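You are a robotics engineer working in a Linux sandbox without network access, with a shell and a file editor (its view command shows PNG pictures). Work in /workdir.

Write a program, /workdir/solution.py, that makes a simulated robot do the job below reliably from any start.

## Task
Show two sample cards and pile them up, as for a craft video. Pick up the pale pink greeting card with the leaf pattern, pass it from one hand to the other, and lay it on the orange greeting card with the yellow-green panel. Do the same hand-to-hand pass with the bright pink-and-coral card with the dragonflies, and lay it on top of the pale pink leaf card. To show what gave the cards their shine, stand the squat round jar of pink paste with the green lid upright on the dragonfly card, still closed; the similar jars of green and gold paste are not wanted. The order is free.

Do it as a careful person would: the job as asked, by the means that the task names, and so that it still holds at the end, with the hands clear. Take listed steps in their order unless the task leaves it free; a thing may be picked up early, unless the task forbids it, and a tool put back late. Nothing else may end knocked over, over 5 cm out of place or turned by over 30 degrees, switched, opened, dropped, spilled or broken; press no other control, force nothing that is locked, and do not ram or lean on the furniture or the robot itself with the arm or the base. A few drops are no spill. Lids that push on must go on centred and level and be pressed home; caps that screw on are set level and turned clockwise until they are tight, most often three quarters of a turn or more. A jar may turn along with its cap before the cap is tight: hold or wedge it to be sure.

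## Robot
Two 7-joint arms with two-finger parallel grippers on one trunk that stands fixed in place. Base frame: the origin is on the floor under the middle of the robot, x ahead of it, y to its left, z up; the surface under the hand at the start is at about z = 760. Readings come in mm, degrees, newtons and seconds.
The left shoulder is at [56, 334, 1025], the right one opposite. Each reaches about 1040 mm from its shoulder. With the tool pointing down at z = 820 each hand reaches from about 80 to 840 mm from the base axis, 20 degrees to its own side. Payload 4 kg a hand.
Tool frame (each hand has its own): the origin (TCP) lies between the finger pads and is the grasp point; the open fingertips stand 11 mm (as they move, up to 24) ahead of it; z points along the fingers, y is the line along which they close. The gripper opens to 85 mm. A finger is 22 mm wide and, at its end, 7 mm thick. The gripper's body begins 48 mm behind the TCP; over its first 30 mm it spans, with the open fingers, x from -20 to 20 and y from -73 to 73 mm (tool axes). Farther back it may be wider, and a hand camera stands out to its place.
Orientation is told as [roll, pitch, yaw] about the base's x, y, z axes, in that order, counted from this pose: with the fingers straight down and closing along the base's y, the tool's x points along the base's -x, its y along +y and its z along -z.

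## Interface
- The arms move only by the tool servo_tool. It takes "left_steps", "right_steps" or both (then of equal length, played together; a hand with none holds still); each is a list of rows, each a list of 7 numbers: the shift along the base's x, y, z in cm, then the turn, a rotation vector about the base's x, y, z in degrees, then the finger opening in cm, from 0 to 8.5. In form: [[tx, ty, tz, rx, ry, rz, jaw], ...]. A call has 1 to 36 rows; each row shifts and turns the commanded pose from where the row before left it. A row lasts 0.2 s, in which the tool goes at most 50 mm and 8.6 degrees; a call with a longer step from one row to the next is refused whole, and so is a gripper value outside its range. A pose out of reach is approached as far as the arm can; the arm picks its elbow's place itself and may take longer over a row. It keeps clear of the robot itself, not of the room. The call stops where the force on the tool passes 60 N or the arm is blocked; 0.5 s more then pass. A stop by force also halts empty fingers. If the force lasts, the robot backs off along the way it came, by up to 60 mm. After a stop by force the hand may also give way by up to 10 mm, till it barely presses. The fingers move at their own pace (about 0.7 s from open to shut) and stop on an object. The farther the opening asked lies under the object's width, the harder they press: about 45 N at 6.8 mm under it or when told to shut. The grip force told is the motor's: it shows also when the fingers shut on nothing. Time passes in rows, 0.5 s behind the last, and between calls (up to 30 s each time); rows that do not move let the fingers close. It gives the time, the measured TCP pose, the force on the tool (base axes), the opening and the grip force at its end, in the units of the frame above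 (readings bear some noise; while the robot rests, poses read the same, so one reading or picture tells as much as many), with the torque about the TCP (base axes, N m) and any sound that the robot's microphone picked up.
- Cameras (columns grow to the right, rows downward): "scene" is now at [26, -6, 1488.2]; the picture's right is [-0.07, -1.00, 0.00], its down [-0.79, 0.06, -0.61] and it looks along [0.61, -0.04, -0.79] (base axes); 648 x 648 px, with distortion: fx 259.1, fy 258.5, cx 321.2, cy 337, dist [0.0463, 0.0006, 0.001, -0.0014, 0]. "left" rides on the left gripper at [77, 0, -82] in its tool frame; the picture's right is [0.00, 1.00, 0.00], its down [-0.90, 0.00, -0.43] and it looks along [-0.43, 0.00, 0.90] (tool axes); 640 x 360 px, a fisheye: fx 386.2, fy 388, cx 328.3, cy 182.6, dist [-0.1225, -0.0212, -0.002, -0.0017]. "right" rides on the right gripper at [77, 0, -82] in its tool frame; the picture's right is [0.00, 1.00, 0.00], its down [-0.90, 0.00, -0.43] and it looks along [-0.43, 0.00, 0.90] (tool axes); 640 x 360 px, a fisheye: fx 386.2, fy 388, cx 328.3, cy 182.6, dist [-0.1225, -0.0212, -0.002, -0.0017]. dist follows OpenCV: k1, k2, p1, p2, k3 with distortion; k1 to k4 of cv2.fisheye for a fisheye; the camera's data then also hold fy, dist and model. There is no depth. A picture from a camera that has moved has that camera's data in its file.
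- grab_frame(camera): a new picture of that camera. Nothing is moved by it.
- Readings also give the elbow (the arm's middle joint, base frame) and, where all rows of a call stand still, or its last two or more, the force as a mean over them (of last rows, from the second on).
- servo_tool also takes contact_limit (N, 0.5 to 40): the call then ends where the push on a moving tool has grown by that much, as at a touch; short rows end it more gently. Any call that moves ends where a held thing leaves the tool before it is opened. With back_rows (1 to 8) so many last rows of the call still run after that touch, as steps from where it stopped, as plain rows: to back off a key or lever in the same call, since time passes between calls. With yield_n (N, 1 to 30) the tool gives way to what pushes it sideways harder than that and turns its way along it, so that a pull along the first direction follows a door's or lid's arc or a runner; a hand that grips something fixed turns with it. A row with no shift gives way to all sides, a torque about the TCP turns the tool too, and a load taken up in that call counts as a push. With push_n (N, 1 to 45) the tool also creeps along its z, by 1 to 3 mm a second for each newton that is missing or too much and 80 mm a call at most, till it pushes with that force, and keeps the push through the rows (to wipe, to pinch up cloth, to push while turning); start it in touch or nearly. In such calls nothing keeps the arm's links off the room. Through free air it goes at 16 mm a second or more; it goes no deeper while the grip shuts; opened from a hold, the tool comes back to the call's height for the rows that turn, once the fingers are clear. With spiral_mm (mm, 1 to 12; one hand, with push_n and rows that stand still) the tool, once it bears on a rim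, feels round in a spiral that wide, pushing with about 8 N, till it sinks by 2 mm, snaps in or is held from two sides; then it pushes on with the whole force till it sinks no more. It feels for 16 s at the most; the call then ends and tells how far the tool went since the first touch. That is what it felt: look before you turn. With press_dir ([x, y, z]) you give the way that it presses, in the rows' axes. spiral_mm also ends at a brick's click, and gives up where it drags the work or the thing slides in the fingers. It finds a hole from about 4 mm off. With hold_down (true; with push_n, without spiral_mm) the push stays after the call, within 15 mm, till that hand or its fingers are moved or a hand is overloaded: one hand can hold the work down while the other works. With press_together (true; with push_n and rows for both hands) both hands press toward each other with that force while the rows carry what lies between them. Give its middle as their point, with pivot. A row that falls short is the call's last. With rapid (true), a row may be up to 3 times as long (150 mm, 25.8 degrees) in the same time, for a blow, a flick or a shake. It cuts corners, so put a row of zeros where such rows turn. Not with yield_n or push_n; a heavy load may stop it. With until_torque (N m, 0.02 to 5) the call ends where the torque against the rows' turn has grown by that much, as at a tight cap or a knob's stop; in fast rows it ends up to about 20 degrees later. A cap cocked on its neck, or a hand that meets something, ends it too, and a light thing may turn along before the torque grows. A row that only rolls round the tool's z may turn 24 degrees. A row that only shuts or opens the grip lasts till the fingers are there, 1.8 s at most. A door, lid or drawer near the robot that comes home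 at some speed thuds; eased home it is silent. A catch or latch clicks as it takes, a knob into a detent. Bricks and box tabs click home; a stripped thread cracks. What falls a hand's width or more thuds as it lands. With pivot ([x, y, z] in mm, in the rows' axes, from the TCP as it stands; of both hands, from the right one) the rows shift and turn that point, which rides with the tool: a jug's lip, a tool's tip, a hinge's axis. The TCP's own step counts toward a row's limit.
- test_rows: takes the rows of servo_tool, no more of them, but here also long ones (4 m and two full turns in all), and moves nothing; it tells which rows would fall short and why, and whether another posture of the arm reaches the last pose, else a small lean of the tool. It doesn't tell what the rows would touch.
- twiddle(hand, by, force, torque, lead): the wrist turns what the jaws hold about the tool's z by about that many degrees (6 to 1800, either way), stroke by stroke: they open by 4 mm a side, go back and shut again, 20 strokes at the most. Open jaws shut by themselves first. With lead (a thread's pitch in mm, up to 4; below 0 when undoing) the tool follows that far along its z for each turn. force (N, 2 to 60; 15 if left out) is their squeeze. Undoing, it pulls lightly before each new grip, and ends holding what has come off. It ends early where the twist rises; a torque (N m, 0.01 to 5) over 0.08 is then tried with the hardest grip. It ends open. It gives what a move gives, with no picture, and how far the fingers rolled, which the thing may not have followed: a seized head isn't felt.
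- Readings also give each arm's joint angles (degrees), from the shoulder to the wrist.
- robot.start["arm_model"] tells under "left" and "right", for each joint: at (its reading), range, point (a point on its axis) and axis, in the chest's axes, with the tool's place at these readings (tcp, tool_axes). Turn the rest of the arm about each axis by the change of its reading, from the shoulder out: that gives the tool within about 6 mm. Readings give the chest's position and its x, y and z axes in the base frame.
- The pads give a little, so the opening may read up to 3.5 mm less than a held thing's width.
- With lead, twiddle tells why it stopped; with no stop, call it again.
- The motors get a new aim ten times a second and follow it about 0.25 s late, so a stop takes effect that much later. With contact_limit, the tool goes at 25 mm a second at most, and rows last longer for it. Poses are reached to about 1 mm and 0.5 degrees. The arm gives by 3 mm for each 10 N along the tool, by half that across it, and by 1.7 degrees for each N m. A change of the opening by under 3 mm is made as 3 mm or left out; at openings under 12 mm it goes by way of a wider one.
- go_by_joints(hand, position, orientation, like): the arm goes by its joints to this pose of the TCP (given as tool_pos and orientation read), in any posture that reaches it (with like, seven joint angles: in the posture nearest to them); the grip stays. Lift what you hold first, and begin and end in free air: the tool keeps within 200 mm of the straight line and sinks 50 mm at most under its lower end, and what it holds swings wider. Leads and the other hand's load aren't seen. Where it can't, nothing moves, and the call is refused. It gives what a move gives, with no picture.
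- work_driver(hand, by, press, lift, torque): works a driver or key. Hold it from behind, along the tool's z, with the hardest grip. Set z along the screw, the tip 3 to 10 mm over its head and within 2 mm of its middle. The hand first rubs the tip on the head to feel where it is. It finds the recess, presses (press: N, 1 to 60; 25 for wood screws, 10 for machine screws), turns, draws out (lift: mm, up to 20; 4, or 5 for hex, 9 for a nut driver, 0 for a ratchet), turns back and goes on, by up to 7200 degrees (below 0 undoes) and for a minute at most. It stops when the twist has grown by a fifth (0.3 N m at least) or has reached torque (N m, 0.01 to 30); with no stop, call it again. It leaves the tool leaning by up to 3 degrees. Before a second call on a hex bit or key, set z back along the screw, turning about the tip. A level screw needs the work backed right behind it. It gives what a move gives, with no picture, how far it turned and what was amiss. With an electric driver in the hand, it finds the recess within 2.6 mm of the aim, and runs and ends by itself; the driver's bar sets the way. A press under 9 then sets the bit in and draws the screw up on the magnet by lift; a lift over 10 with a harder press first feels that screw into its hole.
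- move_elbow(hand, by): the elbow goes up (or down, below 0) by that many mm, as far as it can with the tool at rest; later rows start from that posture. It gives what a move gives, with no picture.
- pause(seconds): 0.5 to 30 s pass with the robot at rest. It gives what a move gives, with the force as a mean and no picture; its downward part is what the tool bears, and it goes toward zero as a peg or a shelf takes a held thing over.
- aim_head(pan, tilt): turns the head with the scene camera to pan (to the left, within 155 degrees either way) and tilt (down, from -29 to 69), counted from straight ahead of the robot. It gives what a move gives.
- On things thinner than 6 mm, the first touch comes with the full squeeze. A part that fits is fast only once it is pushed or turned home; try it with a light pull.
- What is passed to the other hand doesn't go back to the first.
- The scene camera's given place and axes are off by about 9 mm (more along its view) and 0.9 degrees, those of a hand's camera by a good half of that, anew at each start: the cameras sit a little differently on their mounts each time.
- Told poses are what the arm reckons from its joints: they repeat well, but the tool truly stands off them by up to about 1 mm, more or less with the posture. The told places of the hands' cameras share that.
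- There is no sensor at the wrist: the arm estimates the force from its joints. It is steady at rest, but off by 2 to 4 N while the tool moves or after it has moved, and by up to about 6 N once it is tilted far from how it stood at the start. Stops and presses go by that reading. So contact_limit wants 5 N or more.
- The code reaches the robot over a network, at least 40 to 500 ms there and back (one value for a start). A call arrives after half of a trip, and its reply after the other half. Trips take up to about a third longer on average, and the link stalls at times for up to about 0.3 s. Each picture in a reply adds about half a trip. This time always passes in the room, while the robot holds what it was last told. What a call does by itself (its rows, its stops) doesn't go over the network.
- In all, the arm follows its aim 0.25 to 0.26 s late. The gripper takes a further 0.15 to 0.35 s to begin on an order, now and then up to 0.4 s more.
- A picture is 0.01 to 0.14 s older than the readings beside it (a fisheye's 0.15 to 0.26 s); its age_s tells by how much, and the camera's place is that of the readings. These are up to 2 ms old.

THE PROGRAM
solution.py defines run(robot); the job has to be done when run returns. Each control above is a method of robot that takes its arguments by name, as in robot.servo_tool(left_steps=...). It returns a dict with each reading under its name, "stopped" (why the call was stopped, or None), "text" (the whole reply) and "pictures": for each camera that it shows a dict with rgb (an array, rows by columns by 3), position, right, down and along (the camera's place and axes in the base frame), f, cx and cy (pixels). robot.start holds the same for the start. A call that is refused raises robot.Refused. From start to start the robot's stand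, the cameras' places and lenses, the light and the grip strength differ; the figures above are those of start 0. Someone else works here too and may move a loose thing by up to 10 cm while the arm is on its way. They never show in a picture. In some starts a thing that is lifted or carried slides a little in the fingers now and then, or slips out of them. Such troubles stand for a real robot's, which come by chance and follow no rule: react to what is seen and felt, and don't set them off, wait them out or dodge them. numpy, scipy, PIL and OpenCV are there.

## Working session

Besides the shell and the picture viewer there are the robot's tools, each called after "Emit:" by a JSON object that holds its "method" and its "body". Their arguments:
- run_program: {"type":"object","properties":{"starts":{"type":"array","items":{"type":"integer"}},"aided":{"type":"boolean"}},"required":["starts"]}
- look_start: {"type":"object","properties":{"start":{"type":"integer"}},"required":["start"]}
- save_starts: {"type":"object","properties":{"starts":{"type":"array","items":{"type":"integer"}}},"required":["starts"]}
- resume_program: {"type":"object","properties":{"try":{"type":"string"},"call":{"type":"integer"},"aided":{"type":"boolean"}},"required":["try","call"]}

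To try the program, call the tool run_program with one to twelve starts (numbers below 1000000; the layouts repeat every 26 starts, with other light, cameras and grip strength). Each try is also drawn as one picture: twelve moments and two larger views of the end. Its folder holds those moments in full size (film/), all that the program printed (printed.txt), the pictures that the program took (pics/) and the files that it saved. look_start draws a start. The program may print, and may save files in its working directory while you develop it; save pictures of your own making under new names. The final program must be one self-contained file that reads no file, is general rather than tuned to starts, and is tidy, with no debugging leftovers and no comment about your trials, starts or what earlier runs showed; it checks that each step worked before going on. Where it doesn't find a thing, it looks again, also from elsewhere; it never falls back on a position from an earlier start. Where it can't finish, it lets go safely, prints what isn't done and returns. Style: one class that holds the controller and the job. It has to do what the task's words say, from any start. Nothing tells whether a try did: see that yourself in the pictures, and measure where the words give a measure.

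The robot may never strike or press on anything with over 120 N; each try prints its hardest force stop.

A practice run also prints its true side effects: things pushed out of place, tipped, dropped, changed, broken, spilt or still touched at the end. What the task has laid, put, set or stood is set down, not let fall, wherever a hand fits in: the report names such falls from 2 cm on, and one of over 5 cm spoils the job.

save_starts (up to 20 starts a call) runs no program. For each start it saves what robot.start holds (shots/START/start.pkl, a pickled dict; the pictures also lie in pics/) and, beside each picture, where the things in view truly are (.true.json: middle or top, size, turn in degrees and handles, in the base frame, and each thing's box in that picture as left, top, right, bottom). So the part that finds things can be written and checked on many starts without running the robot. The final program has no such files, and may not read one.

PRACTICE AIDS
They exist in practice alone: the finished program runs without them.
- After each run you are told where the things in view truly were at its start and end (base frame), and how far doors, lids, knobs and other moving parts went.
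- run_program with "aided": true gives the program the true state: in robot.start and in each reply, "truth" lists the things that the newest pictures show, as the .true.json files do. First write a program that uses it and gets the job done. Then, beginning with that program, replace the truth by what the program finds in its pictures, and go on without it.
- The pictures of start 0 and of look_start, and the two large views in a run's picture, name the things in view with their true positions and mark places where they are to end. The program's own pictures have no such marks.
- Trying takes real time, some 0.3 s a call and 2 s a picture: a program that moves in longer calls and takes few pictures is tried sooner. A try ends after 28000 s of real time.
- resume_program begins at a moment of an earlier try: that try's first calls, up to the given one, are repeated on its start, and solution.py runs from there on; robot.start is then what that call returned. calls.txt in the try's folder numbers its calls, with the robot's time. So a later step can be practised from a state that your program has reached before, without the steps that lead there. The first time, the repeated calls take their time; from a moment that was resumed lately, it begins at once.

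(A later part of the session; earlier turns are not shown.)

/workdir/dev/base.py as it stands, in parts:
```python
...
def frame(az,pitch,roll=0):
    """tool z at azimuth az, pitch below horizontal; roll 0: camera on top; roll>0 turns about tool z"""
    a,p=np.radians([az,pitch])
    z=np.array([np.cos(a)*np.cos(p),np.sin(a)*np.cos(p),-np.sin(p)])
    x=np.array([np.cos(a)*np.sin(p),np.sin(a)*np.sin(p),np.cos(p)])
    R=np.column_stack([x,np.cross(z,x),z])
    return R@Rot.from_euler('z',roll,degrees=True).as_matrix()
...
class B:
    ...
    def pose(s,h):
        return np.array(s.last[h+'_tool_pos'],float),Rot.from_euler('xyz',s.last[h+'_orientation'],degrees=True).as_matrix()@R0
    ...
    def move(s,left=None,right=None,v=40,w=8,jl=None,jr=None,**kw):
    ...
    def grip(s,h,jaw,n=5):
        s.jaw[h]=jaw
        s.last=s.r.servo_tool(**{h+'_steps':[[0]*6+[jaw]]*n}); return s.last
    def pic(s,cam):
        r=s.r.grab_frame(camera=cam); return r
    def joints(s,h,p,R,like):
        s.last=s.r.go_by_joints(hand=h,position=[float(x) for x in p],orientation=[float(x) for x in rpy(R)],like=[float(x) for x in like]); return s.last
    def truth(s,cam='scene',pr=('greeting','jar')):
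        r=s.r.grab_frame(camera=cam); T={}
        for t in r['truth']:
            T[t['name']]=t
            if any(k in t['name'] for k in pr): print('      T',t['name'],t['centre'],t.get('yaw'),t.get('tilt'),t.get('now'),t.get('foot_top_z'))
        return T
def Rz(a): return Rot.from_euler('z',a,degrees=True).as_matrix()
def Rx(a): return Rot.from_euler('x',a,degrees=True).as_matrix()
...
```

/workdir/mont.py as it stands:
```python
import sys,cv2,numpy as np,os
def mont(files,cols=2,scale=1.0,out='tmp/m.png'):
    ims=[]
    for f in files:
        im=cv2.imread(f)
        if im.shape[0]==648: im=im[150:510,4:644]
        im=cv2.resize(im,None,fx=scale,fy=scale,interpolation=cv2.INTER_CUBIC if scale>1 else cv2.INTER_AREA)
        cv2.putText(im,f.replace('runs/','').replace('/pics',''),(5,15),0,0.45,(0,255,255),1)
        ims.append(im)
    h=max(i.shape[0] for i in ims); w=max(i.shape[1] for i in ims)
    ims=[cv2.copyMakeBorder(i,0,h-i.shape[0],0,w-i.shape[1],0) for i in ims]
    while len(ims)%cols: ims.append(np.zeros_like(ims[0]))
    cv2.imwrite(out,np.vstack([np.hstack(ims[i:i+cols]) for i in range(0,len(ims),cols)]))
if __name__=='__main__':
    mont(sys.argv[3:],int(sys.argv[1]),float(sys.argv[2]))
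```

Emit:
{"method": "run_program", "body": {"starts": [3], "aided": true}}

```text
start 3: the program ran to its end; ended at 132 s after 73 calls; force stops 0; side effects: card orange was pushed out of place; picture: runs/005_start3/film.png
truly, at the start (base frame, mm): pale pink greeting card middle [500.0, -50.0, 857.0], turned -90.0 degrees; orange greeting card middle [777.0, 112.0, 767.0], turned -111.0 degrees; dragonfly greeting card middle [533.0, 183.0, 847.0], turned -90.0 degrees; pink mousse jar middle [907.0, -9.0, 784.0], turned -88.0 degrees; pale pink greeting card front middle [500.0, -50.0, 859.0], turned to -0.0 degrees (shut 0.0, open 178.0); gift box middle [530.0, -50.0, 808.0], turned -90.0 degrees; yellow blending tool middle [660.0, -155.0, 796.0], turned -90.0 degrees; dragonfly greeting card front middle [533.0, 183.0, 849.0], turned to -0.0 degrees (shut 0.0, open 178.0); wooden stamp middle [635.0, -255.0, 772.0], turned -82.0 degrees; wooden stamp middle [700.0, -240.0, 772.0], turned -96.0 degrees; pink blending tool middle [730.0, -155.0, 796.0], turned -90.0 degrees; wooden card rack middle [530.0, 200.0, 803.0], turned -90.0 degrees; coral dye pad lid middle [706.0, -44.0, 778.0], turned -66.0 degrees; coral dye ink pad middle [706.0, -44.0, 773.0], turned -66.0 degrees; pink dye pad lid middle [689.0, -7.0, 778.0], turned -66.0 degrees; white blending tool middle [800.0, -152.0, 796.0], turned -90.0 degrees
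truly, at the end (base frame, mm): pale pink greeting card middle [782.0, 175.0, 770.0], turned -120.0 degrees; orange greeting card middle [784.0, 165.0, 767.0], turned -120.0 degrees; dragonfly greeting card middle [775.0, 151.0, 772.0], turned -113.0 degrees; pink mousse jar middle [907.0, -9.0, 784.0], turned -88.0 degrees; wooden card rack middle [530.0, 200.0, 803.0], turned -90.0 degrees; yellow blending tool middle [660.0, -155.0, 796.0], turned -90.0 degrees; wooden stamp middle [635.0, -255.0, 772.0], turned -82.0 degrees; gift box middle [530.0, -50.0, 809.0], turned -90.0 degrees; wooden stamp middle [700.0, -240.0, 772.0], turned -96.0 degrees; pink blending tool middle [730.0, -155.0, 796.0], turned -90.0 degrees; orange card flap middle [744.0, 184.0, 768.0], turned to -0.0 degrees (shut 0.0, open 178.0); coral dye pad lid middle [706.0, -44.0, 778.0], turned -66.0 degrees; coral dye ink pad middle [706.0, -44.0, 773.0], turned -66.0 degrees; pink dye pad lid middle [689.0, -7.0, 778.0], turned -66.0 degrees; white blending tool middle [800.0, -152.0, 796.0], turned -90.0 degrees; pink dye ink pad middle [689.0, -7.0, 773.0], turned -66.0 degrees
truly, parts that move: pale pink greeting card front turns from 0 (shut) to 178 (open) degrees: -0 at the start, -0 to -0 on the way, -0 at the end; dragonfly greeting card front turns from 0 (shut) to 178 (open) degrees: -0 at the start, -0 to -0 on the way, -0 at the end; top tool chest drawer slides from 0 (shut) to 495 (open) mm: 0 at the start, 0 to 0 on the way, 0 at the end; white card blank front turns from 0 (shut) to 178 (open) degrees: 2.4 at the start, 2.4 to 2.4 on the way, 2.4 at the end; leaf folder flap turns from 0 (shut) to 178 (open) degrees: -0 at the start, -0 to -0 on the way, -0 at the end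; orange card flap turns from 0 (shut) to 178 (open) degrees: -0 at the start, -0 to -0 on the way, -0 at the end; flower folder flap turns from 0 (shut) to 178 (open) degrees: -0 at the start, -0 to -0 on the way, -0 at the end
] [52.6, 39.7, -55.6] F [-1.0, -0.3, -0.4] gap 34.9 0.1 q [-12.1, 38.8, -6.5, 107.1, -88.9, 51.4, -175.8]
      T dragonfly greeting card [764.0, 112.0, 811.0] -111.0 35 None [772.0, 850.0]
      T dragonfly greeting card front [764.0, 112.0, 812.0] None None -0.0 None
open t 121.4 stopped None
    left [751.1, 173.2, 849.3] [-56.7, -12.5, -2.8] F [-2.2, 0.7, 1.9] gap 27.7 0.1 q [-0.4, 71.9, 25.1, 47.9, -81.0, 88.4, -135.7]
    right [630.2, -149.7, 950.1] [52.6, 39.7, -55.6] F [-1.1, -0.4, -0.4] gap 34.9 0.1 q [-12.1, 38.8, -6.5, 107.1, -88.9, 51.4, -175.8]
      T dragonfly greeting card [765.0, 118.0, 803.0] -111.0 33 None [766.0, 839.0]
      T dragonfly greeting card front [765.0, 117.0, 804.0] None None -0.0 None
low t 125.2 stopped None
    left [760.3, 195.0, 799.2] [-56.7, -12.8, -2.7] F [-1.3, 0.4, 5.1] gap 28.1 0.1 q [-2.9, 78.5, 25.6, 41.9, -82.5, 88.6, -134.4]
    right [630.1, -149.8, 950.1] [52.6, 39.7, -55.6] F [-0.9, -0.5, -0.4] gap 34.9 0.0 q [-12.2, 38.8, -6.5, 107.1, -88.9, 51.4, -175.8]
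      T dragonfly greeting card [769.0, 124.0, 778.0] -111.0 9 None [766.0, 791.0]
      T dragonfly greeting card front [768.0, 123.0, 780.0] None None -0.0 None
out t 127.8 stopped None
    left [769.8, 221.8, 797.9] [-56.8, -12.6, -2.9] F [-2.3, -1.3, 3.5] gap 28.4 0.1 q [-6.3, 81.6, 25.6, 33.9, -81.7, 91.0, -138.0]
    right [630.1, -149.8, 950.1] [52.6, 39.7, -55.6] F [-1.0, -0.4, -0.3] gap 34.9 0.0 q [-12.1, 38.8, -6.5, 107.1, -88.9, 51.4, -175.7]
      T pale pink greeting card [782.0, 173.0, 769.0] -120.0 0 None [769.0, 770.0]
      T orange greeting card [784.0, 164.0, 767.0] -120.0 0 None [766.0, 768.0]
      T dragonfly greeting card [775.0, 150.0, 778.0] -113.0 9 None [766.0, 790.0]
      T pale pink greeting card front [782.0, 173.0, 771.0] None None -0.0 None
      T dragonfly greeting card front [775.0, 149.0, 780.0] None None -0.0 None
away t 131.3 stopped None
    left [559.5, 250.9, 998.5] [-69.6, 0.1, 20.2] F [-2.2, 0.8, 0.6] gap 27.7 0.2 q [-6.4, 39.9, 29.2, 106.7, -81.5, 93.4, -124.0]
    right [560.4, -199.8, 999.2] [70.2, -0.3, -20.0] F [-2.2, -1.8, -0.4] gap 34.9 0.0 q [-25.0, 36.7, -7.5, 109.5, -76.7, 69.5, -126.3]
      T pale pink greeting card [782.0, 175.0, 770.0] -120.0 1 None [768.0, 771.0]
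      T orange greeting card [784.0, 165.0, 767.0] -120.0 0 None [766.0, 768.0]
      T dragonfly greeting card [775.0, 151.0, 772.0] -113.0 1 None [770.0, 774.0]
      T pink mousse jar [907.0, -9.0, 784.0] -88.0 0 None [766.0, 802.0]
```

```bash
cd /workdir; grep -v "front" runs/005_start3/printed.txt | awk '/^(r|l|above|pre|in|shut|lift|H|lpre|both|passed|over|down|open|low|out|away) /{tag=$1; print; next} /^    left/{ if (tag ~ /^(l|lpre|both|over|down|open|low|out)$/) print; next} /^    right/{ if (tag ~ /^(r|pre|in|shut|H|both|over)$/) print; next} {print}' | cut -c1-175 | head -90; ls runs/005_start3/pics/*.png | xargs -n1 basename | tr '\n' ' '
```

```text
r t 15.4 stopped None
    right [419.8, -299.9, 1000.3] [60.0, -0.1, 0.2] F [-2.4, -0.5, -0.1] gap 85.3 0.2 q [-23.1, 31.4, 15.0, 106.3, -49.6, 93.2, -119.5]
l t 30.6 stopped None
    left [520.2, 300.1, 1020.2] [-59.8, 0.1, 20.0] F [-2.3, 0.2, 1.2] gap 85.3 0.1 q [-4.6, 32.6, 38.8, 105.9, -70.5, 94.2, -128.9]
      T pale pink greeting card [500.0, -50.0, 857.0] -90.0 0 None [857.0, 858.0]
      T orange greeting card [777.0, 112.0, 767.0] -111.0 0 None [766.0, 768.0]
      T dragonfly greeting card [533.0, 183.0, 847.0] -90.0 0 None [847.0, 848.0]
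      T pink mousse jar [907.0, -9.0, 784.0] -88.0 0 None [766.0, 802.0]
above t 32.7 stopped None
pre t 34.5 stopped None
    right [440.0, -191.3, 857.1] [89.9, 0.1, 0.0] F [-2.8, 0.9, 0.1] gap 35.3 0.1 q [-22.7, 69.6, 2.3, 106.5, -66.7, 93.5, -92.9]
in t 37.1 stopped None
    right [439.4, -99.7, 858.8] [89.9, 0.2, 0.0] F [-3.4, -1.6, -0.8] gap 35.3 0.1 q [-14.4, 69.4, -3.3, 111.8, -76.8, 86.6, -89.7]
shut t 40.1 stopped None
    right [439.6, -100.2, 859.1] [89.8, 0.1, 0.0] F [-3.4, -1.7, -0.7] gap 2.5 31.9 q [-14.5, 69.4, -3.2, 111.8, -76.8, 86.6, -89.7]
      T pale pink greeting card [500.0, -50.0, 858.0] -90.0 0 None [857.0, 859.0]
lift t 43.0 stopped None
H t 44.8 stopped None
    right [536.0, -44.3, 980.1] [89.8, 0.1, -4.7] F [-2.2, 0.5, 0.8] gap 2.5 31.5 q [-8.3, 54.1, -7.9, 105.2, -88.6, 83.5, -111.0]
      T pale pink greeting card [600.0, 1.0, 979.0] -95.0 0 None [978.0, 980.0]
lpre t 47.5 stopped None
    left [548.0, 142.2, 979.3] [-90.3, 0.2, 17.0] F [-2.0, 0.7, 0.4] gap 35.6 0.0 q [-4.8, 53.0, 15.1, 113.6, -96.1, 101.1, -105.5]
both t 52.3 stopped None
    left [571.3, 65.3, 980.1] [-90.0, -0.2, 17.0] F [-1.5, 2.1, 2.0] gap 2.5 32.1 q [2.7, 52.6, 10.2, 111.5, -105.2, 93.8, -107.6]
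    right [535.0, -44.4, 980.0] [89.9, 0.0, -4.7] F [-2.6, -0.1, -0.7] gap 2.5 31.9 q [-8.4, 54.1, -8.0, 105.5, -88.7, 83.5, -110.7]
      T pale pink greeting card [599.0, 1.0, 979.0] -95.0 0 None [979.0, 980.0]
passed t 56.7 stopped None
      T pale pink greeting card [599.0, 1.0, 979.0] -95.0 0 None [978.0, 980.0]
over t 62.9 stopped None
    left [755.9, 168.4, 892.1] [-57.0, -12.9, -2.8] F [-2.1, 1.0, 2.0] gap 2.5 32.3 q [0.3, 69.3, 27.1, 46.2, -82.1, 90.8, -139.3]
    right [599.9, -199.7, 1000.0] [50.2, 0.2, -20.3] F [-1.5, -0.9, -0.1] gap 35.3 0.1 q [-4.0, 30.9, 11.3, 96.2, -64.2, 66.3, -151.7]
down t 67.7 stopped None
    left [755.4, 168.3, 844.1] [-57.1, -12.8, -2.8] F [-2.5, 0.3, 2.0] gap 2.5 31.5 q [0.0, 73.1, 25.8, 46.7, -82.4, 88.5, -135.7]
      T pale pink greeting card [769.0, 109.0, 808.0] -110.0 35 None [770.0, 847.0]
open t 70.5 stopped None
    left [755.3, 168.2, 844.1] [-56.5, -12.8, -2.9] F [-2.1, -0.1, 0.9] gap 28.4 0.1 q [0.2, 72.8, 26.0, 46.8, -82.1, 88.3, -135.8]
      T pale pink greeting card [770.0, 113.0, 801.0] -110.0 30 None [767.0, 835.0]
low t 74.1 stopped None
    left [764.2, 190.1, 796.0] [-56.7, -12.8, -2.9] F [-2.6, 1.9, 6.0] gap 28.8 0.1 q [-2.9, 79.4, 24.9, 39.9, -82.0, 88.1, -135.5]
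      T pale pink greeting card [773.0, 119.0, 777.0] -110.0 7 None [767.0, 787.0]
out t 76.7 stopped None
    left [774.3, 215.1, 795.2] [-56.8, -12.7, -3.1] F [-2.1, -2.0, 4.9] gap 28.8 0.0 q [-6.3, 82.6, 24.8, 31.6, -81.3, 90.5, -139.2]
      T pale pink greeting card [773.0, 144.0, 777.0] -118.0 7 None [767.0, 786.0]
      T orange greeting card [776.0, 136.0, 767.0] -119.0 0 None [766.0, 768.0]
      T dragonfly greeting card [533.0, 183.0, 847.0] -90.0 0 None [847.0, 848.0]
away t 80.2 stopped None
above t 83.0 stopped None
pre t 84.8 stopped None
    right [402.1, 55.8, 847.4] [90.2, 0.1, -28.1] F [-3.0, -2.1, 0.2] gap 35.3 0.1 q [-3.8, 92.2, -35.5, 135.9, -131.0, 86.4, -32.8]
in t 87.3 stopped None
    right [444.9, 135.6, 848.2] [89.8, -0.1, -27.6] F [-2.2, -1.3, 0.8] gap 35.3 0.1 q [3.5, 88.3, -43.1, 123.6, -141.3, 77.7, -39.6]
shut t 90.1 stopped None
    right [444.8, 135.1, 848.6] [89.9, 0.0, -27.6] F [-2.5, -1.5, 1.8] gap 2.9 31.4 q [3.4, 88.3, -43.1, 123.6, -141.0, 77.7, -39.6]
      T dragonfly greeting card [533.0, 182.0, 848.0] -90.0 0 None [847.0, 848.0]
lift t 93.0 stopped None
H t 95.3 stopped None
    right [507.9, -40.1, 980.9] [89.8, -0.1, -32.5] F [-1.9, -0.8, -0.2] gap 2.9 31.7 q [-29.3, 66.3, -49.6, 136.0, -133.4, 59.7, -54.0]
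      T dragonfly greeting card [599.0, 0.0, 979.0] -95.0 0 None [979.0, 980.0]
lpre t 97.7 stopped None
    left [548.4, 143.4, 980.3] [-90.0, -0.1, 17.0] F [-2.7, 2.2, 2.0] gap 35.3 0.1 q [-4.7, 52.6, 15.5, 113.5, -95.9, 101.1, -105.6]
both t 102.5 stopped None
    left [571.5, 67.5, 980.2] [-89.9, 0.0, 17.0] F [-1.5, 2.2, 1.1] gap 2.9 31.6 q [2.6, 52.5, 10.5, 111.6, -105.0, 94.0, -107.9]
    right [507.9, -39.5, 980.7] [89.9, 0.0, -32.5] F [-2.4, -1.0, 0.2] gap 2.9 31.9 q [-29.4, 66.8, -50.0, 135.9, -133.5, 59.5, -53.6]
      T dragonfly greeting card [600.0, 0.0, 979.0] -95.0 0 None [979.0, 980.0]
passed t 107.0 stopped None
      T dragonfly greeting card [600.0, 0.0, 979.0] -95.0 0 None [978.0, 980.0]
over t 114.1 stopped None
    left [750.9, 174.5, 897.1] [-57.1, -12.5, -2.6] F [-1.7, 0.7, 0.6] gap 2.9 31.6 q [-0.3, 68.2, 26.2, 47.5, -81.0, 91.0, -139.1]
    right [601.4, -199.7, 999.5] [50.2, 0.0, -20.0] F [-2.8, -0.6, 0.2] gap 34.9 0.1 q [-27.1, 33.5, -23.8, 95.0, -47.6, 52.6, -162.1]
down t 118.8 stopped None
    left [751.0, 173.3, 848.7] [-56.8, -12.4, -2.7] F [-2.2, 0.6, 2.1] gap 2.9 32.1 q [-0.4, 72.0, 25.1, 48.0, -81.0, 88.4, -135.6]
      T dragonfly greeting card [764.0, 112.0, 811.0] -111.0 35 None [772.0, 850.0]
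open t 121.4 stopped None
    left [751.1, 173.2, 849.3] [-56.7, -12.5, -2.8] F [-2.2, 0.7, 1.9] gap 27.7 0.1 q [-0.4, 71.9, 25.1, 47.9, -81.0, 88.4, -135.7]
      T dragonfly greeting card [765.0, 118.0, 803.0] -111.0 33 None [766.0, 839.0]
low t 125.2 stopped None
    left [760.3, 195.0, 799.2] [-56.7, -12.8, -2.7] F [-1.3, 0.4, 5.1] gap 28.1 0.1 q [-2.9, 78.5, 25.6, 41.9, -82.5, 88.6, -134.4]
      T dragonfly greeting card [769.0, 124.0, 778.0] -111.0 9 None [766.0, 791.0]
out t 127.8 stopped None
    left [769.8, 221.8, 797.9] [-56.8, -12.6, -2.9] F [-2.3, -1.3, 3.5] gap 28.4 0.1 q [-6.3, 81.6, 25.6, 33.9, -81.7, 91.0, -138.0]
      T pale pink greeting card [782.0, 173.0, 769.0] -120.0 0 None [769.0, 770.0]
      T orange greeting card [784.0, 164.0, 767.0] -120.0 0 None [766.0, 768.0]
      T dragonfly greeting card [775.0, 150.0, 778.0] -113.0 9 None [766.0, 790.0]
away t 131.3 stopped None
      T pale pink greeting card [782.0, 175.0, 770.0] -120.0 1 None [768.0, 771.0]
      T orange greeting card [784.0, 165.0, 767.0] -120.0 0 None [766.0, 768.0]
      T dragonfly greeting card [775.0, 151.0, 772.0] -113.0 1 None [770.0, 774.0]
      T pink mousse jar [907.0, -9.0, 784.0] -88.0 0 None [766.0, 802.0]
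000_left.png 000_right.png 000_scene.png 006_scene.png 009_right.png 012_right.png 014_right.png 015_scene.png 018_scene.png 019_left.png 021_left.png 025_scene.png 028_scene.png 030_right.png 034_right.png 036_right.png 039_right.png 042_right.png 044_right.png 049_right.png 052_right.png 054_right.png 055_scene.png 058_scene.png 059_left.png 061_left.png 065_scene.png 068_scene.png 070_right.png 074_right.png 076_right.png 079_right.png 081_right.png 083_right.png 086_scene.png 
```

```bash
cd /workdir; P=runs/005_start3/pics; python3 mont.py 3 0.9 $P/009_right.png $P/014_right.png $P/019_left.png $P/021_left.png $P/030_right.png $P/034_right.png $P/036_right.png $P/039_right.png $P/042_right.png $P/049_right.png $P/054_right.png $P/065_scene.png
```

```text
(no output)
```

View /workdir/tmp/m.png

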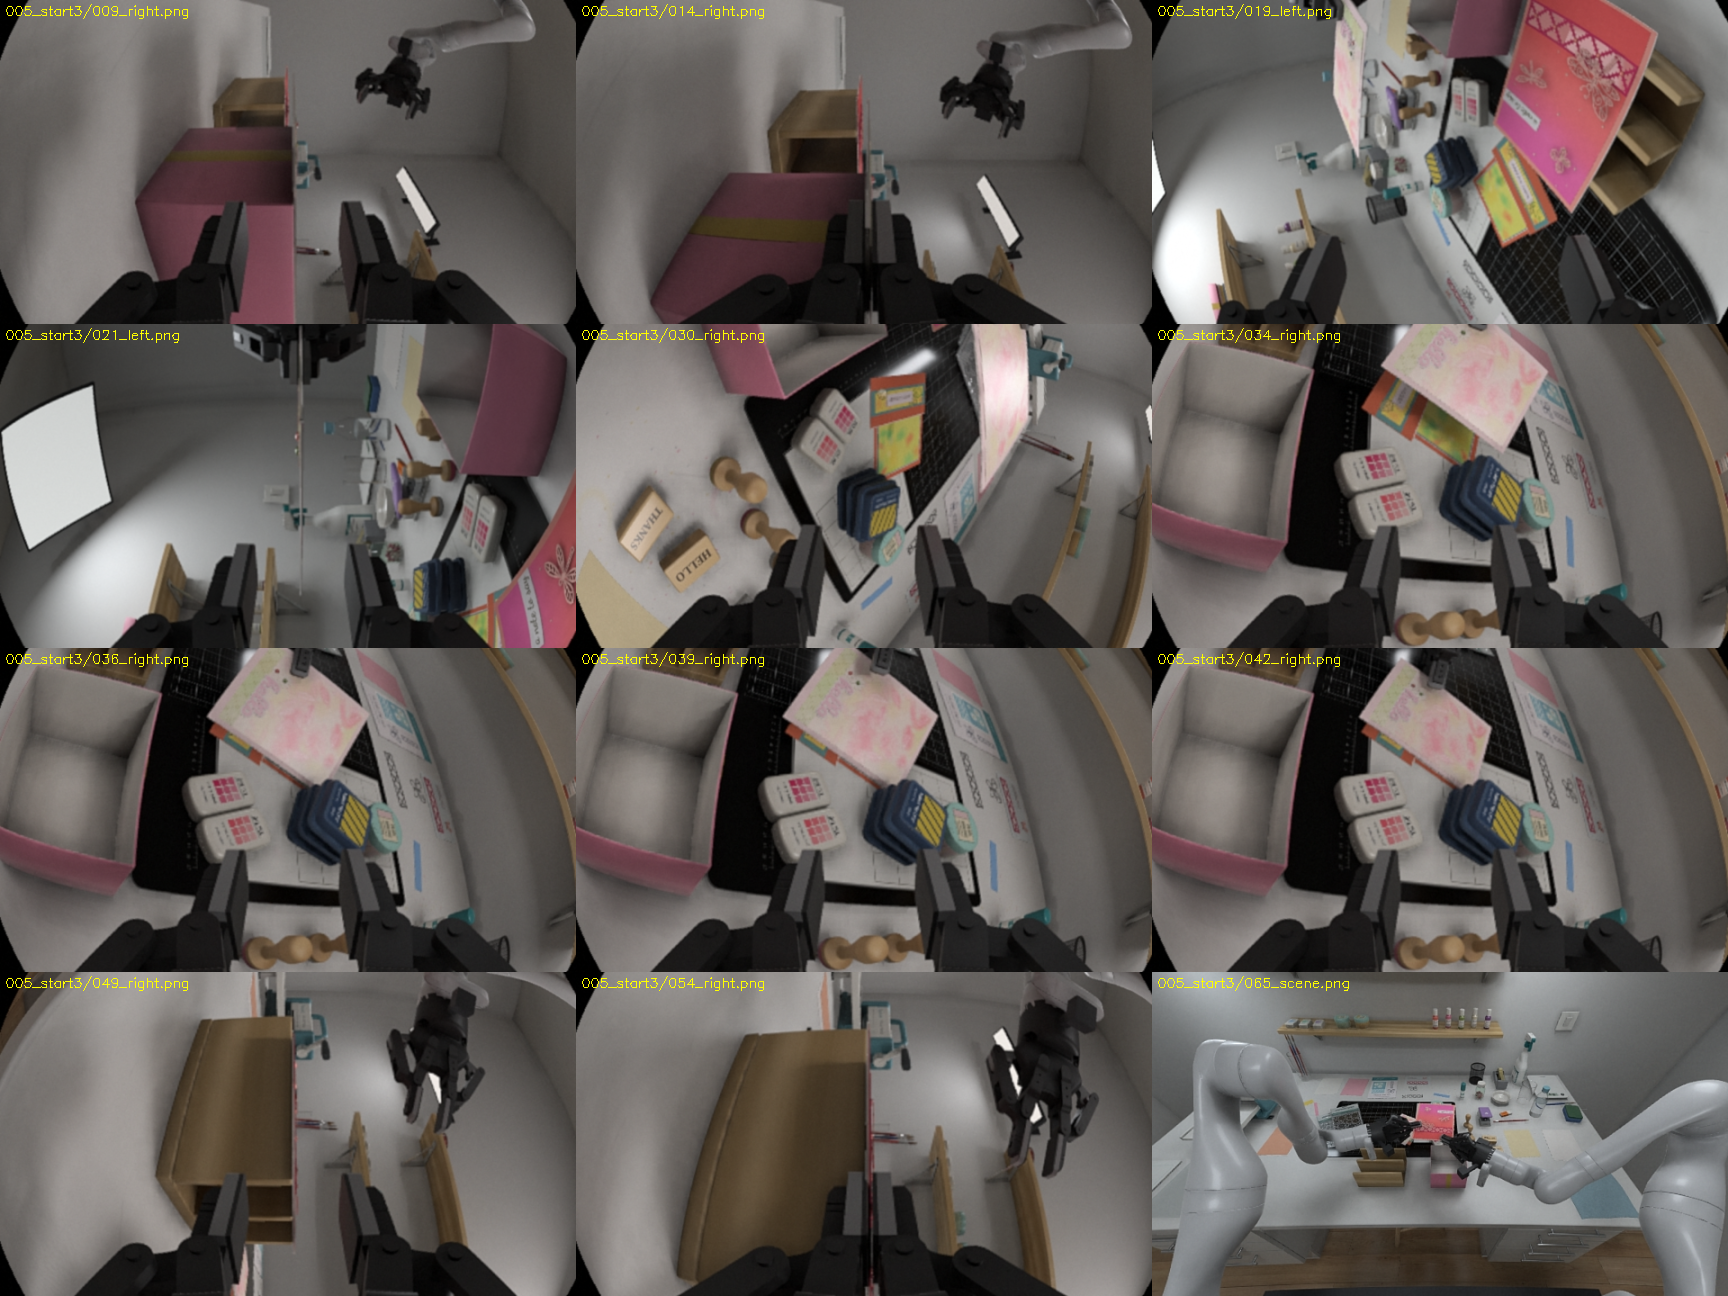

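```bash
cd /workdir; cat > dev/e3.py <<'E'
def cardpose(t): return np.array(t['centre'],float)+[0,0,1.0],Rz(t['yaw']+90)
def lowest(R,gap):
    c=np.array([[x,y*(gap/2+7.5),24] for x in(-11,11) for y in(-1,1)])@R.T
    return c[np.argmin(c[:,2])]
def brief(b,tag,h):
    L=b.last; print(tag,L['time_s'],L['stopped'],h,L[h+'_tool_pos'],L[h+'_orientation'],'F',L[h+'_ft_force'],'gap',L[h+'_finger_gap'],L[h+'_grasp_force'],'q',np.round(L[h+'_joint angles']).astype(int).tolist())
def run(robot):
    b=B(robot)
    T={}
    for t in robot.start['truth']: T[t['name']]=t
    b.last=robot.aim_head(pan=0,tilt=48)
    b.joints('right',(420,-300,1000),frame(90,30,-90),[-29,50,-9,117,-65,79,-87])
    b.joints('left',(520,300,1020),frame(-70,30,90),[-8,45,-7,120,-90,80,-80])
    T.update(b.truth())
    top=768.5
    for name,L,W,az,tipx,tipy in [('pale pink greeting card',169,129,90,24,38),('dragonfly greeting card',181,133,62,13,40)]:
        for k in range(3):
            C,F=cardpose(T[name])
            Rt=F@frame(az,0,-90); z=Rt[:,2]
            tip=C+F@[-L/2+tipx,-W/2+tipy,0]; P=tip-24*z
            b.move(right=[(P-90*z+[0,0,110],Rt),(P-90*z,Rt)],jr=3.5); brief(b,'pre','right')
            T.update(b.truth(pr=(name,)))
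            if np.linalg.norm(cardpose(T[name])[0]-C)<3: break
        b.move(right=[(P,Rt)],v=15)
        b.grip('right',0,3); brief(b,'shut','right')
        p,R=b.pose('right'); rel=R.T@(C-p); relR=R.T@F
        H=np.array([600,0,980.]); FH=Rz(-5)
        Rr=FH@relR.T; b.move(right=[(P+[0,0,110],Rt),(H-Rr@rel,Rr)],v=25); brief(b,'H','right'); T.update(b.truth(pr=(name,)))
        H,FH=cardpose(T[name]); H[2]=980
        d=22
        Rl=FH@frame(-90+d,0,90); z=Rl[:,2]; tip=H+FH@[-25,W/2-24,0]; P=tip-24*z
        b.move(left=[(P-80*z,Rl)],jl=3.5)
        b.move(left=[(P,Rl)],v=15); b.grip('left',0,3); brief(b,'both','left')
        b.grip('right',3.5,3); p,R=b.pose('right'); b.move(right=[(p-80*R[:,2],R),((600,-200,1000),frame(70,40,-90))],v=30); T.update(b.truth())
        p,R=b.pose('left'); rel=R.T@(H-p); relR=R.T@FH
        if top<769: O,Ro=cardpose(T['orange greeting card'])
        goal=O+Ro@[-(L-157)/2,(W-127)/2+5,0]; print('goal',goal)
        def toolat(tilt,lift):
            Fc=Ro@Rx(tilt); edge=goal+Ro@[0,-W/2,0]; edge[2]=top+lift
            c=edge+Fc@[0,W/2,1]; R=Fc@relR.T; return c-R@rel,R
        b.move(left=[toolat(15,120),toolat(35,50)],v=30); brief(b,'over','left')
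        b.move(left=[toolat(35,2)],v=10); brief(b,'down','left'); b.truth('right')
        b.grip('left',2.8,3)
        p,R=b.pose('left'); zend=top+3-lowest(R,28)[2]
        end=p+Ro@[0,14,0]; end[2]=zend
        b.move(left=[(p+(end-p)*[0.65,0.65,0.5],R),(end,R)],v=6); brief(b,'low','left'); b.truth('right')
        p,R=b.pose('left')
        if top>769:
            c=p+lowest(R,28); way=[]
            for k in (1,2,3,4):
                Q=Ro@Rx(4*k)@Ro.T@R; way.append((c+Ro@[0,2*k,0]-lowest(Q,28),Q))
            b.move(left=way); brief(b,'steep','left'); b.truth('right'); p,R=b.pose('left')
        b.move(left=[(p+Ro@[0,30,0],R)],v=5); brief(b,'out','left'); b.truth('right')
        b.move(left=[(p+Ro@[0,50,60],R),((560,250,1000),frame(-70,20,90))],right=[((560,-200,1000),frame(70,20,-90))])
        T.update(b.truth())
        top+=2.9
    b.move(left=[((650,200,1000),frame(-30,45,20))],jl=8.5); brief(b,'j0','left')
    for k in range(3):
        J=np.array(T['pink mousse jar']['centre'],float); J[2]=801
        R=frame(-10,48,0)
        b.move(left=[(J-60*R[:,2]+[0,0,40],R),(J-50*R[:,2]+[0,0,10],R)]); brief(b,'jpre','left')
        T.update(b.truth('left',pr=('jar',)))
        if np.linalg.norm((J-T['pink mousse jar']['centre'])[:2])<3: break
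    b.move(left=[(J,R)],v=8,contact_limit=8); brief(b,'jin','left'); b.pic('left')
    b.grip('left',5.5,3); brief(b,'jshut','left'); b.pic('left')
    D=cardpose(T['dragonfly greeting card'])[0]; D[2]=801+top-766+12
    b.move(left=[(J+[0,0,18],R),(J+[-10,100,18],R),(D,R)],v=15); brief(b,'jover','left'); b.truth('left')
    b.move(left=[(D-[0,0,16],R)],v=3,contact_limit=6); brief(b,'jdown','left')
    b.grip('left',8.5,3); p,R=b.pose('left')
    b.move(left=[(p-60*R[:,2]+[0,0,20],R),((600,250,1000),R)],v=25)
    b.truth(); b.pic('right')
E
cat dev/base.py dev/e3.py > solution.py
```

```text
(no output)
```

Emit:
{"method": "run_program", "body": {"starts": [0,1,2], "aided": true}}

```text
start 0: the program ran to its end; ended at 127 s after 65 calls; force stops 0; side effects: none; picture: runs/006_start0/film.png
truly, at the start (base frame, mm): pale pink greeting card middle [500.0, -50.0, 857.0], turned -90.0 degrees; orange greeting card middle [777.0, 112.0, 767.0], turned -111.0 degrees; dragonfly greeting card middle [533.0, 182.0, 847.0], turned -90.0 degrees; pale pink greeting card front middle [500.0, -50.0, 859.0], turned to -0.0 degrees (shut 0.0, open 178.0); gift box middle [530.0, -50.0, 808.0], turned -90.0 degrees; dragonfly greeting card front middle [533.0, 182.0, 849.0], turned to -0.0 degrees (shut 0.0, open 178.0); yellow blending tool middle [660.0, -155.0, 796.0], turned -90.0 degrees; wooden card rack middle [530.0, 200.0, 803.0], turned -90.0 degrees; wooden stamp middle [635.0, -255.0, 772.0], turned -82.0 degrees; coral dye pad lid middle [706.0, -44.0, 778.0], turned -66.0 degrees; pink blending tool middle [730.0, -155.0, 796.0], turned -90.0 degrees; pink dye pad lid middle [689.0, -7.0, 778.0], turned -66.0 degrees; coral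 dye ink pad middle [706.0, -44.0, 773.0], turned -66.0 degrees; pink dye ink pad middle [689.0, -7.0, 773.0], turned -66.0 degrees; wooden stamp middle [700.0, -240.0, 772.0], turned -96.0 degrees; white blending tool middle [800.0, -152.0, 796.0], turned -90.0 degrees
truly, at the end (base frame, mm): orange greeting card middle [777.0, 112.0, 767.0], turned -111.0 degrees; dragonfly greeting card middle [766.0, 116.0, 772.0], turned -109.0 degrees; pink mousse jar middle [907.0, -9.0, 784.0], turned -88.0 degrees; wooden card rack middle [530.0, 200.0, 803.0], turned -90.0 degrees; yellow blending tool middle [660.0, -155.0, 796.0], turned -90.0 degrees; wooden stamp middle [635.0, -255.0, 772.0], turned -82.0 degrees; gift box middle [530.0, -50.0, 809.0], turned -90.0 degrees; wooden stamp middle [700.0, -240.0, 772.0], turned -96.0 degrees; pink blending tool middle [730.0, -155.0, 796.0], turned -90.0 degrees; orange card flap middle [735.0, 124.0, 768.0], turned to -0.0 degrees (shut 0.0, open 178.0); coral dye pad lid middle [706.0, -44.0, 778.0], turned -66.0 degrees; dragonfly greeting card front middle [766.0, 116.0, 773.0], turned to -0.0 degrees (shut 0.0, open 178.0); glass craft mat middle [795.0, 197.0, 763.0], turned -90.0 degrees; coral dye ink pad middle [706.0, -44.0, 773.0], turned -66.0 degrees; pink dye pad lid middle [689.0, -7.0, 778.0], turned -66.0 degrees; white blending tool middle [800.0, -152.0, 796.0], turned -90.0 degrees
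truly, parts that move: pale pink greeting card front turns from 0 (shut) to 178 (open) degrees: -0 at the start, -0 to -0 on the way, -0 at the end; dragonfly greeting card front turns from 0 (shut) to 178 (open) degrees: -0 at the start, -0 to -0 on the way, -0 at the end; orange card flap turns from 0 (shut) to 178 (open) degrees: -0 at the start, -0 to -0 on the way, -0 at the end; leaf folder flap turns from 0 (shut) to 178 (open) degrees: -0 at the start, -0 to -0 on the way, -0 at the end; flower folder flap turns from 0 (shut) to 178 (open) degrees: -0 at the start, -0 to -0 on the way, -0 at the end
795.0]
      T pink mousse jar [907.0, -9.0, 784.0] -88.0 0 None [766.0, 802.0]
      T dragonfly greeting card front [766.0, 115.0, 784.0] None None -0.0 None
      T pale pink greeting card front [772.0, 116.0, 771.0] None None -0.0 None
out 99.7 None left [765.4, 213.4, 808.2] [-41.1, -16.8, -7.1] F [1.3, 1.5, -1.0] gap 27.6 0.1 q [3, 71, 32, 50, -76, 81, -130]
      T pale pink greeting card [772.0, 116.0, 770.0] -111.0 0 None [769.0, 770.0]
      T orange greeting card [777.0, 112.0, 767.0] -111.0 0 None [766.0, 768.0]
      T dragonfly greeting card [766.0, 116.0, 772.0] -109.0 0 None [772.0, 772.0]
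      T pink mousse jar [907.0, -9.0, 784.0] -88.0 0 None [766.0, 802.0]
      T dragonfly greeting card front [766.0, 116.0, 773.0] None None -0.0 None
      T pale pink greeting card front [772.0, 116.0, 771.0] None None -0.0 None
      T pale pink greeting card [772.0, 116.0, 770.0] -111.0 0 None [769.0, 770.0]
      T orange greeting card [777.0, 112.0, 767.0] -111.0 0 None [766.0, 768.0]
      T dragonfly greeting card [766.0, 116.0, 772.0] -109.0 0 None [772.0, 772.0]
      T pink mousse jar [907.0, -9.0, 784.0] -88.0 0 None [766.0, 802.0]
j0 109.1 None left [651.1, 199.2, 999.4] [-19.1, 42.0, 122.7] F [0.2, -1.2, -1.4] gap 84.7 0.1 q [-33, 32, -53, 106, -142, -12, -170]
jpre 111.6 None left [780.1, 82.2, 932.3] [-7.2, 43.2, 149.7] F [-0.6, 0.0, -1.7] gap 84.7 0.0 q [16, 43, -4, 81, -174, -12, -176]
      T pink mousse jar [907.0, -9.0, 784.0] -88.0 0 None [766.0, 802.0]
jin 113.3 None left [790.6, 77.3, 922.2] [-6.5, 43.3, 150.2] F [0.5, -1.1, -0.1] gap 84.7 0.1 q [16, 45, -4, 79, -174, -12, -176]
jshut 116.1 None left [790.4, 76.4, 922.6] [-6.5, 43.3, 150.2] F [1.1, -0.3, 0.1] gap 54.7 0.1 q [16, 45, -4, 79, -174, -13, -176]
jover 117.4 None left [796.5, 74.5, 918.2] [-6.2, 42.9, 150.4] F [-0.3, -0.7, 0.0] gap 54.7 0.1 q [16, 46, -4, 77, -174, -14, -176]
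      T dragonfly greeting card [766.0, 116.0, 772.0] -109.0 0 None [772.0, 772.0]
      T pink mousse jar [907.0, -9.0, 784.0] -88.0 0 None [766.0, 802.0]
      T dragonfly greeting card front [766.0, 116.0, 773.0] None None -0.0 None
jdown 121.0 None left [792.4, 86.6, 896.4] [-4.7, 42.9, 152.4] F [-0.2, -0.9, 0.2] gap 54.7 0.1 q [14, 48, -5, 80, -174, -10, -176]
      T dragonfly greeting card [766.0, 116.0, 772.0] -109.0 0 None [772.0, 772.0]
      T pink mousse jar [907.0, -9.0, 784.0] -88.0 0 None [766.0, 802.0]
      T dragonfly greeting card front [766.0, 116.0, 773.0] None None -0.0 None

start 1: the program ran to its end; ended at 126 s after 67 calls; force stops 0; side effects: none; picture: runs/006_start1/film.png
truly, at the start (base frame, mm): pale pink greeting card middle [450.0, -150.0, 857.0], turned -90.0 degrees; orange greeting card middle [727.0, 12.0, 767.0], turned -111.0 degrees; dragonfly greeting card middle [483.0, 82.0, 847.0], turned -90.0 degrees; pink mousse jar middle [857.0, -109.0, 784.0], turned -88.0 degrees; pale pink greeting card front middle [450.0, -150.0, 859.0], turned to -0.0 degrees (shut 0.0, open 178.0); dragonfly greeting card front middle [483.0, 82.0, 849.0], turned to -0.0 degrees (shut 0.0, open 178.0); wooden card rack middle [480.0, 100.0, 803.0], turned -90.0 degrees; gift box middle [480.0, -150.0, 808.0], turned -90.0 degrees; yellow blending tool middle [610.0, -255.0, 796.0], turned -90.0 degrees; pink dye pad lid middle [639.0, -107.0, 778.0], turned -66.0 degrees; coral dye pad lid middle [656.0, -144.0, 778.0], turned -66.0 degrees; pink dye ink pad middle [639.0, -107.0, 773.0], turned -66.0 degrees; wooden stamp middle [585.0, -355.0, 772.0], turned -82.0 degrees; pink blending tool middle [680.0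, -255.0, 796.0], turned -90.0 degrees; wooden stamp middle [650.0, -340.0, 772.0], turned -96.0 degrees; orange card flap middle [685.0, 25.0, 768.0], turned to -0.0 degrees (shut 0.0, open 178.0)
truly, at the end (base frame, mm): pale pink greeting card middle [721.0, 17.0, 770.0], turned -110.0 degrees; orange greeting card middle [727.0, 12.0, 767.0], turned -111.0 degrees; dragonfly greeting card middle [483.0, 82.0, 847.0], turned -90.0 degrees; pink mousse jar middle [857.0, -109.0, 784.0], turned -88.0 degrees; yellow blending tool middle [610.0, -255.0, 796.0], turned -90.0 degrees; gift box middle [480.0, -150.0, 809.0], turned -90.0 degrees; coral dye pad lid middle [656.0, -144.0, 778.0], turned -66.0 degrees; pink blending tool middle [680.0, -255.0, 796.0], turned -90.0 degrees; pink dye pad lid middle [639.0, -107.0, 778.0], turned -66.0 degrees; coral dye ink pad middle [656.0, -144.0, 773.0], turned -66.0 degrees; dragonfly greeting card front middle [483.0, 82.0, 849.0], turned to -0.0 degrees (shut 0.0, open 178.0); pink dye ink pad middle [639.0, -107.0, 773.0], turned -66.0 degrees; leaf folder flap middle [707.0, 339.0, 769.0], turned to -0.0 degrees (shut 0.0, open 178.0); flower folder flap middle [739.0, 304.0, 774.0], turned to -0.0 degrees (shut 0.0, open 178.0); leaf embossing folder middle [707.0, 339.0, 767.0], turned -59.0 degrees; flower embossing folder middle [739.0, 304.0, 772.0], turned -68.0 degrees
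truly, parts that move: pale pink greeting card front turns from 0 (shut) to 178 (open) degrees: -0 at the start, -0 to -0 on the way, -0 at the end; dragonfly greeting card front turns from 0 (shut) to 178 (open) degrees: -0 at the start, -0 to -0 on the way, -0 at the end; orange card flap turns from 0 (shut) to 178 (open) degrees: -0 at the start, -0 to -0 on the way, -0 at the end; leaf folder flap turns from 0 (shut) to 178 (open) degrees: -0 at the start, -0 to -0 on the way, -0 at the end; flower folder flap turns from 0 (shut) to 178 (open) degrees: -0 at the start, -0 to -0 on the way, -0 at the end
card [727.0, 12.0, 767.0] -111.0 0 None [766.0, 768.0]
      T dragonfly greeting card [483.0, 82.0, 847.0] -90.0 0 None [847.0, 848.0]
      T pink mousse jar [857.0, -109.0, 784.0] -88.0 0 None [766.0, 802.0]
      T pale pink greeting card front [721.0, 17.0, 771.0] None None -0.0 None
      T dragonfly greeting card front [483.0, 82.0, 849.0] None None -0.0 None
      T pale pink greeting card [721.0, 17.0, 770.0] -110.0 1 None [768.0, 771.0]
      T orange greeting card [727.0, 12.0, 767.0] -111.0 0 None [766.0, 768.0]
      T dragonfly greeting card [483.0, 82.0, 847.0] -90.0 0 None [847.0, 848.0]
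      T pink mousse jar [857.0, -109.0, 784.0] -88.0 0 None [766.0, 802.0]
      T dragonfly greeting card front [483.0, 82.0, 849.0] None None -0.0 None
j0 108.0 None left [649.6, 200.6, 999.3] [-18.4, 41.9, 123.1] F [0.4, -3.8, -1.4] gap 85.3 0.0 q [-33, 32, -52, 106, -146, -12, -166]
jpre 109.7 None left [730.2, 57.5, 944.8] [-9.8, 43.1, 144.3] F [-0.7, -1.5, -1.9] gap 85.3 0.1 q [22, 38, -1, 89, -174, -9, -176]
      T pink mousse jar [857.0, -109.0, 784.0] -88.0 0 None [766.0, 802.0]
jin 111.1 None left [734.3, 53.5, 940.3] [-9.9, 43.2, 144.2] F [-1.2, -0.9, -2.2] gap 85.3 0.0 q [22, 39, 0, 89, -174, -9, -176]
jshut 113.2 None left [734.6, 53.8, 940.3] [-9.0, 43.1, 144.9] F [-1.4, -1.7, -2.7] gap 55.1 0.1 q [21, 39, -1, 88, -174, -9, -176]
jover 116.4 None left [670.0, 69.5, 937.0] [-9.0, 43.3, 143.9] F [-0.1, -1.0, -1.1] gap 55.1 0.0 q [23, 32, 0, 102, -174, -1, -176]
      T pale pink greeting card [721.0, 17.0, 770.0] -110.0 1 None [768.0, 771.0]
      T orange greeting card [727.0, 12.0, 767.0] -111.0 0 None [766.0, 768.0]
      T dragonfly greeting card [483.0, 82.0, 847.0] -90.0 0 None [847.0, 848.0]
      T pink mousse jar [857.0, -109.0, 784.0] -88.0 0 None [766.0, 802.0]
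      T pale pink greeting card front [721.0, 17.0, 771.0] None None -0.0 None
      T dragonfly greeting card front [483.0, 82.0, 849.0] None None -0.0 None
jdown 121.0 None left [650.5, 76.4, 921.6] [-7.0, 43.0, 145.3] F [0.1, -1.3, -1.5] gap 55.1 0.0 q [21, 32, -2, 107, -174, 2, -176]
      T pale pink greeting card [721.0, 17.0, 770.0] -110.0 1 None [768.0, 771.0]
      T orange greeting card [727.0, 12.0, 767.0] -111.0 0 None [766.0, 768.0]
      T dragonfly greeting card [483.0, 82.0, 847.0] -90.0 0 None [847.0, 848.0]
      T pink mousse jar [857.0, -109.0, 784.0] -88.0 0 None [766.0, 802.0]
      T dragonfly greeting card front [483.0, 82.0, 849.0] None None -0.0 None

start 2: the program ran to its end; ended at 120 s after 65 calls; force stops 0; side effects: pad yellow tipped; pad yellow was pushed out of place; picture: runs/006_start2/film.png
truly, at the start (base frame, mm): pale pink greeting card middle [450.0, -100.0, 857.0], turned -90.0 degrees; orange greeting card middle [727.0, 62.0, 767.0], turned -111.0 degrees; dragonfly greeting card middle [483.0, 133.0, 847.0], turned -90.0 degrees; pink mousse jar middle [857.0, -59.0, 784.0], turned -88.0 degrees; pale pink greeting card front middle [450.0, -100.0, 859.0], turned to -0.0 degrees (shut 0.0, open 178.0); dragonfly greeting card front middle [483.0, 133.0, 849.0], turned to -0.0 degrees (shut 0.0, open 178.0); wooden card rack middle [480.0, 150.0, 803.0], turned -90.0 degrees; gift box middle [480.0, -100.0, 808.0], turned -90.0 degrees; yellow blending tool middle [610.0, -205.0, 796.0], turned -90.0 degrees; wooden stamp middle [585.0, -305.0, 772.0], turned -82.0 degrees; pink blending tool middle [680.0, -205.0, 796.0], turned -90.0 degrees; coral dye pad lid middle [656.0, -94.0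, 778.0], turned -66.0 degrees; pink dye pad lid middle [639.0, -57.0, 778.0], turned -66.0 degrees; coral dye ink pad middle [656.0, -94.0, 773.0], turned -66.0 degrees; pink dye ink pad middle [639.0, -57.0, 773.0], turned -66.0 degrees; wooden stamp middle [650.0, -290.0, 772.0], turned -96.0 degrees
truly, at the end (base frame, mm): pale pink greeting card middle [711.0, 56.0, 770.0], turned -101.0 degrees; orange greeting card middle [727.0, 63.0, 767.0], turned -110.0 degrees; dragonfly greeting card middle [708.0, 58.0, 782.0], turned -111.0 degrees; pink mousse jar middle [862.0, -60.0, 784.0], turned -89.0 degrees; yellow blending tool middle [610.0, -205.0, 796.0], turned -90.0 degrees; pink blending tool middle [680.0, -205.0, 796.0], turned -90.0 degrees; gift box middle [480.0, -100.0, 809.0], turned -90.0 degrees; wooden stamp middle [585.0, -305.0, 772.0], turned -82.0 degrees; wooden stamp middle [650.0, -290.0, 772.0], turned -96.0 degrees; coral dye pad lid middle [656.0, -94.0, 778.0], turned -66.0 degrees; wooden card rack middle [480.0, 150.0, 803.0], turned -90.0 degrees; coral dye ink pad middle [656.0, -94.0, 773.0], turned -66.0 degrees; pink dye pad lid middle [639.0, -57.0, 778.0], turned -66.0 degrees; pink dye ink pad middle [639.0, -57.0, 773.0], turned -66.0 degrees; white blending tool middle [750.0, -202.0, 796.0], turned -90.0 degrees; flower folder flap middle [739.0, 354.0, 774.0], turned to -0.0 degrees (shut 0.0, open 178.0)
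truly, parts that move: pale pink greeting card front turns from 0 (shut) to 178 (open) degrees: -0 at the start, -0 to -0 on the way, -0 at the end; dragonfly greeting card front turns from 0 (shut) to 178 (open) degrees: -0 at the start, -0 to -0 on the way, -0 at the end; leaf folder flap turns from 0 (shut) to 178 (open) degrees: -0 at the start, -0 to -0 on the way, -0 at the end; flower folder flap turns from 0 (shut) to 178 (open) degrees: -0 at the start, -0 to -0 on the way, -0 at the end; orange card flap turns from 0 (shut) to 178 (open) degrees: -0 at the start, -0 to -0 on the way, -0 at the end
one -0.0 None
      T pale pink greeting card front [711.0, 56.0, 771.0] None None -0.0 None
out 99.2 None left [716.6, 163.6, 803.7] [-41.4, -16.8, -6.4] F [-2.1, 2.9, -0.9] gap 27.6 0.0 q [4, 62, 19, 68, -70, 68, -124]
      T pale pink greeting card [711.0, 56.0, 770.0] -101.0 1 None [767.0, 772.0]
      T orange greeting card [727.0, 63.0, 767.0] -110.0 0 None [766.0, 768.0]
      T dragonfly greeting card [708.0, 58.0, 782.0] -111.0 5 None [773.0, 791.0]
      T pink mousse jar [862.0, -60.0, 784.0] -89.0 0 None [766.0, 802.0]
      T dragonfly greeting card front [708.0, 58.0, 784.0] None None -0.0 None
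      T pale pink greeting card front [711.0, 56.0, 771.0] None None -0.0 None
      T pale pink greeting card [711.0, 56.0, 770.0] -101.0 1 None [767.0, 772.0]
      T orange greeting card [727.0, 63.0, 767.0] -110.0 0 None [766.0, 768.0]
      T dragonfly greeting card [708.0, 58.0, 782.0] -111.0 5 None [773.0, 791.0]
      T pink mousse jar [862.0, -60.0, 784.0] -89.0 0 None [766.0, 802.0]
j0 106.4 None left [649.6, 199.1, 999.6] [-18.6, 41.9, 122.8] F [-0.3, 2.1, -1.2] gap 85.2 0.1 q [-36, 34, -57, 106, -134, -14, -176]
jpre 108.1 None left [739.6, 69.6, 940.2] [-8.9, 43.1, 146.6] F [-1.1, 2.1, -1.2] gap 85.2 0.1 q [20, 39, -1, 88, -174, -9, -176]
      T pink mousse jar [862.0, -60.0, 784.0] -89.0 0 None [766.0, 802.0]
jin 109.3 None left [744.9, 67.8, 934.9] [-8.4, 43.3, 147.0] F [-0.7, 1.9, -1.2] gap 85.2 0.0 q [20, 40, -1, 88, -174, -9, -176]
jshut 111.2 None left [744.8, 67.7, 935.0] [-8.4, 43.3, 147.0] F [-0.8, 1.7, -1.2] gap 55.2 0.1 q [20, 40, -2, 88, -174, -9, -176]
jover 112.2 None left [749.6, 64.0, 930.8] [-8.4, 43.3, 147.0] F [-0.8, 3.2, -1.9] gap 55.2 0.0 q [20, 41, -1, 87, -174, -9, -176]
      T orange greeting card [727.0, 63.0, 767.0] -110.0 0 None [766.0, 768.0]
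      T dragonfly greeting card [708.0, 58.0, 782.0] -111.0 5 None [773.0, 791.0]
      T pink mousse jar [862.0, -60.0, 784.0] -89.0 0 None [766.0, 802.0]
      T dragonfly greeting card front [708.0, 58.0, 784.0] None None -0.0 None
      T pale pink greeting card front [711.0, 56.0, 771.0] None None -0.0 None
jdown 115.1 None left [745.7, 67.4, 914.7] [-6.5, 43.1, 148.3] F [-0.3, 1.9, 0.0] gap 55.2 0.0 q [18, 42, -3, 88, -175, -7, -176]
      T orange greeting card [727.0, 63.0, 767.0] -110.0 0 None [766.0, 768.0]
      T dragonfly greeting card [708.0, 58.0, 782.0] -111.0 5 None [773.0, 791.0]
      T pink mousse jar [862.0, -60.0, 784.0] -89.0 0 None [766.0, 802.0]
```

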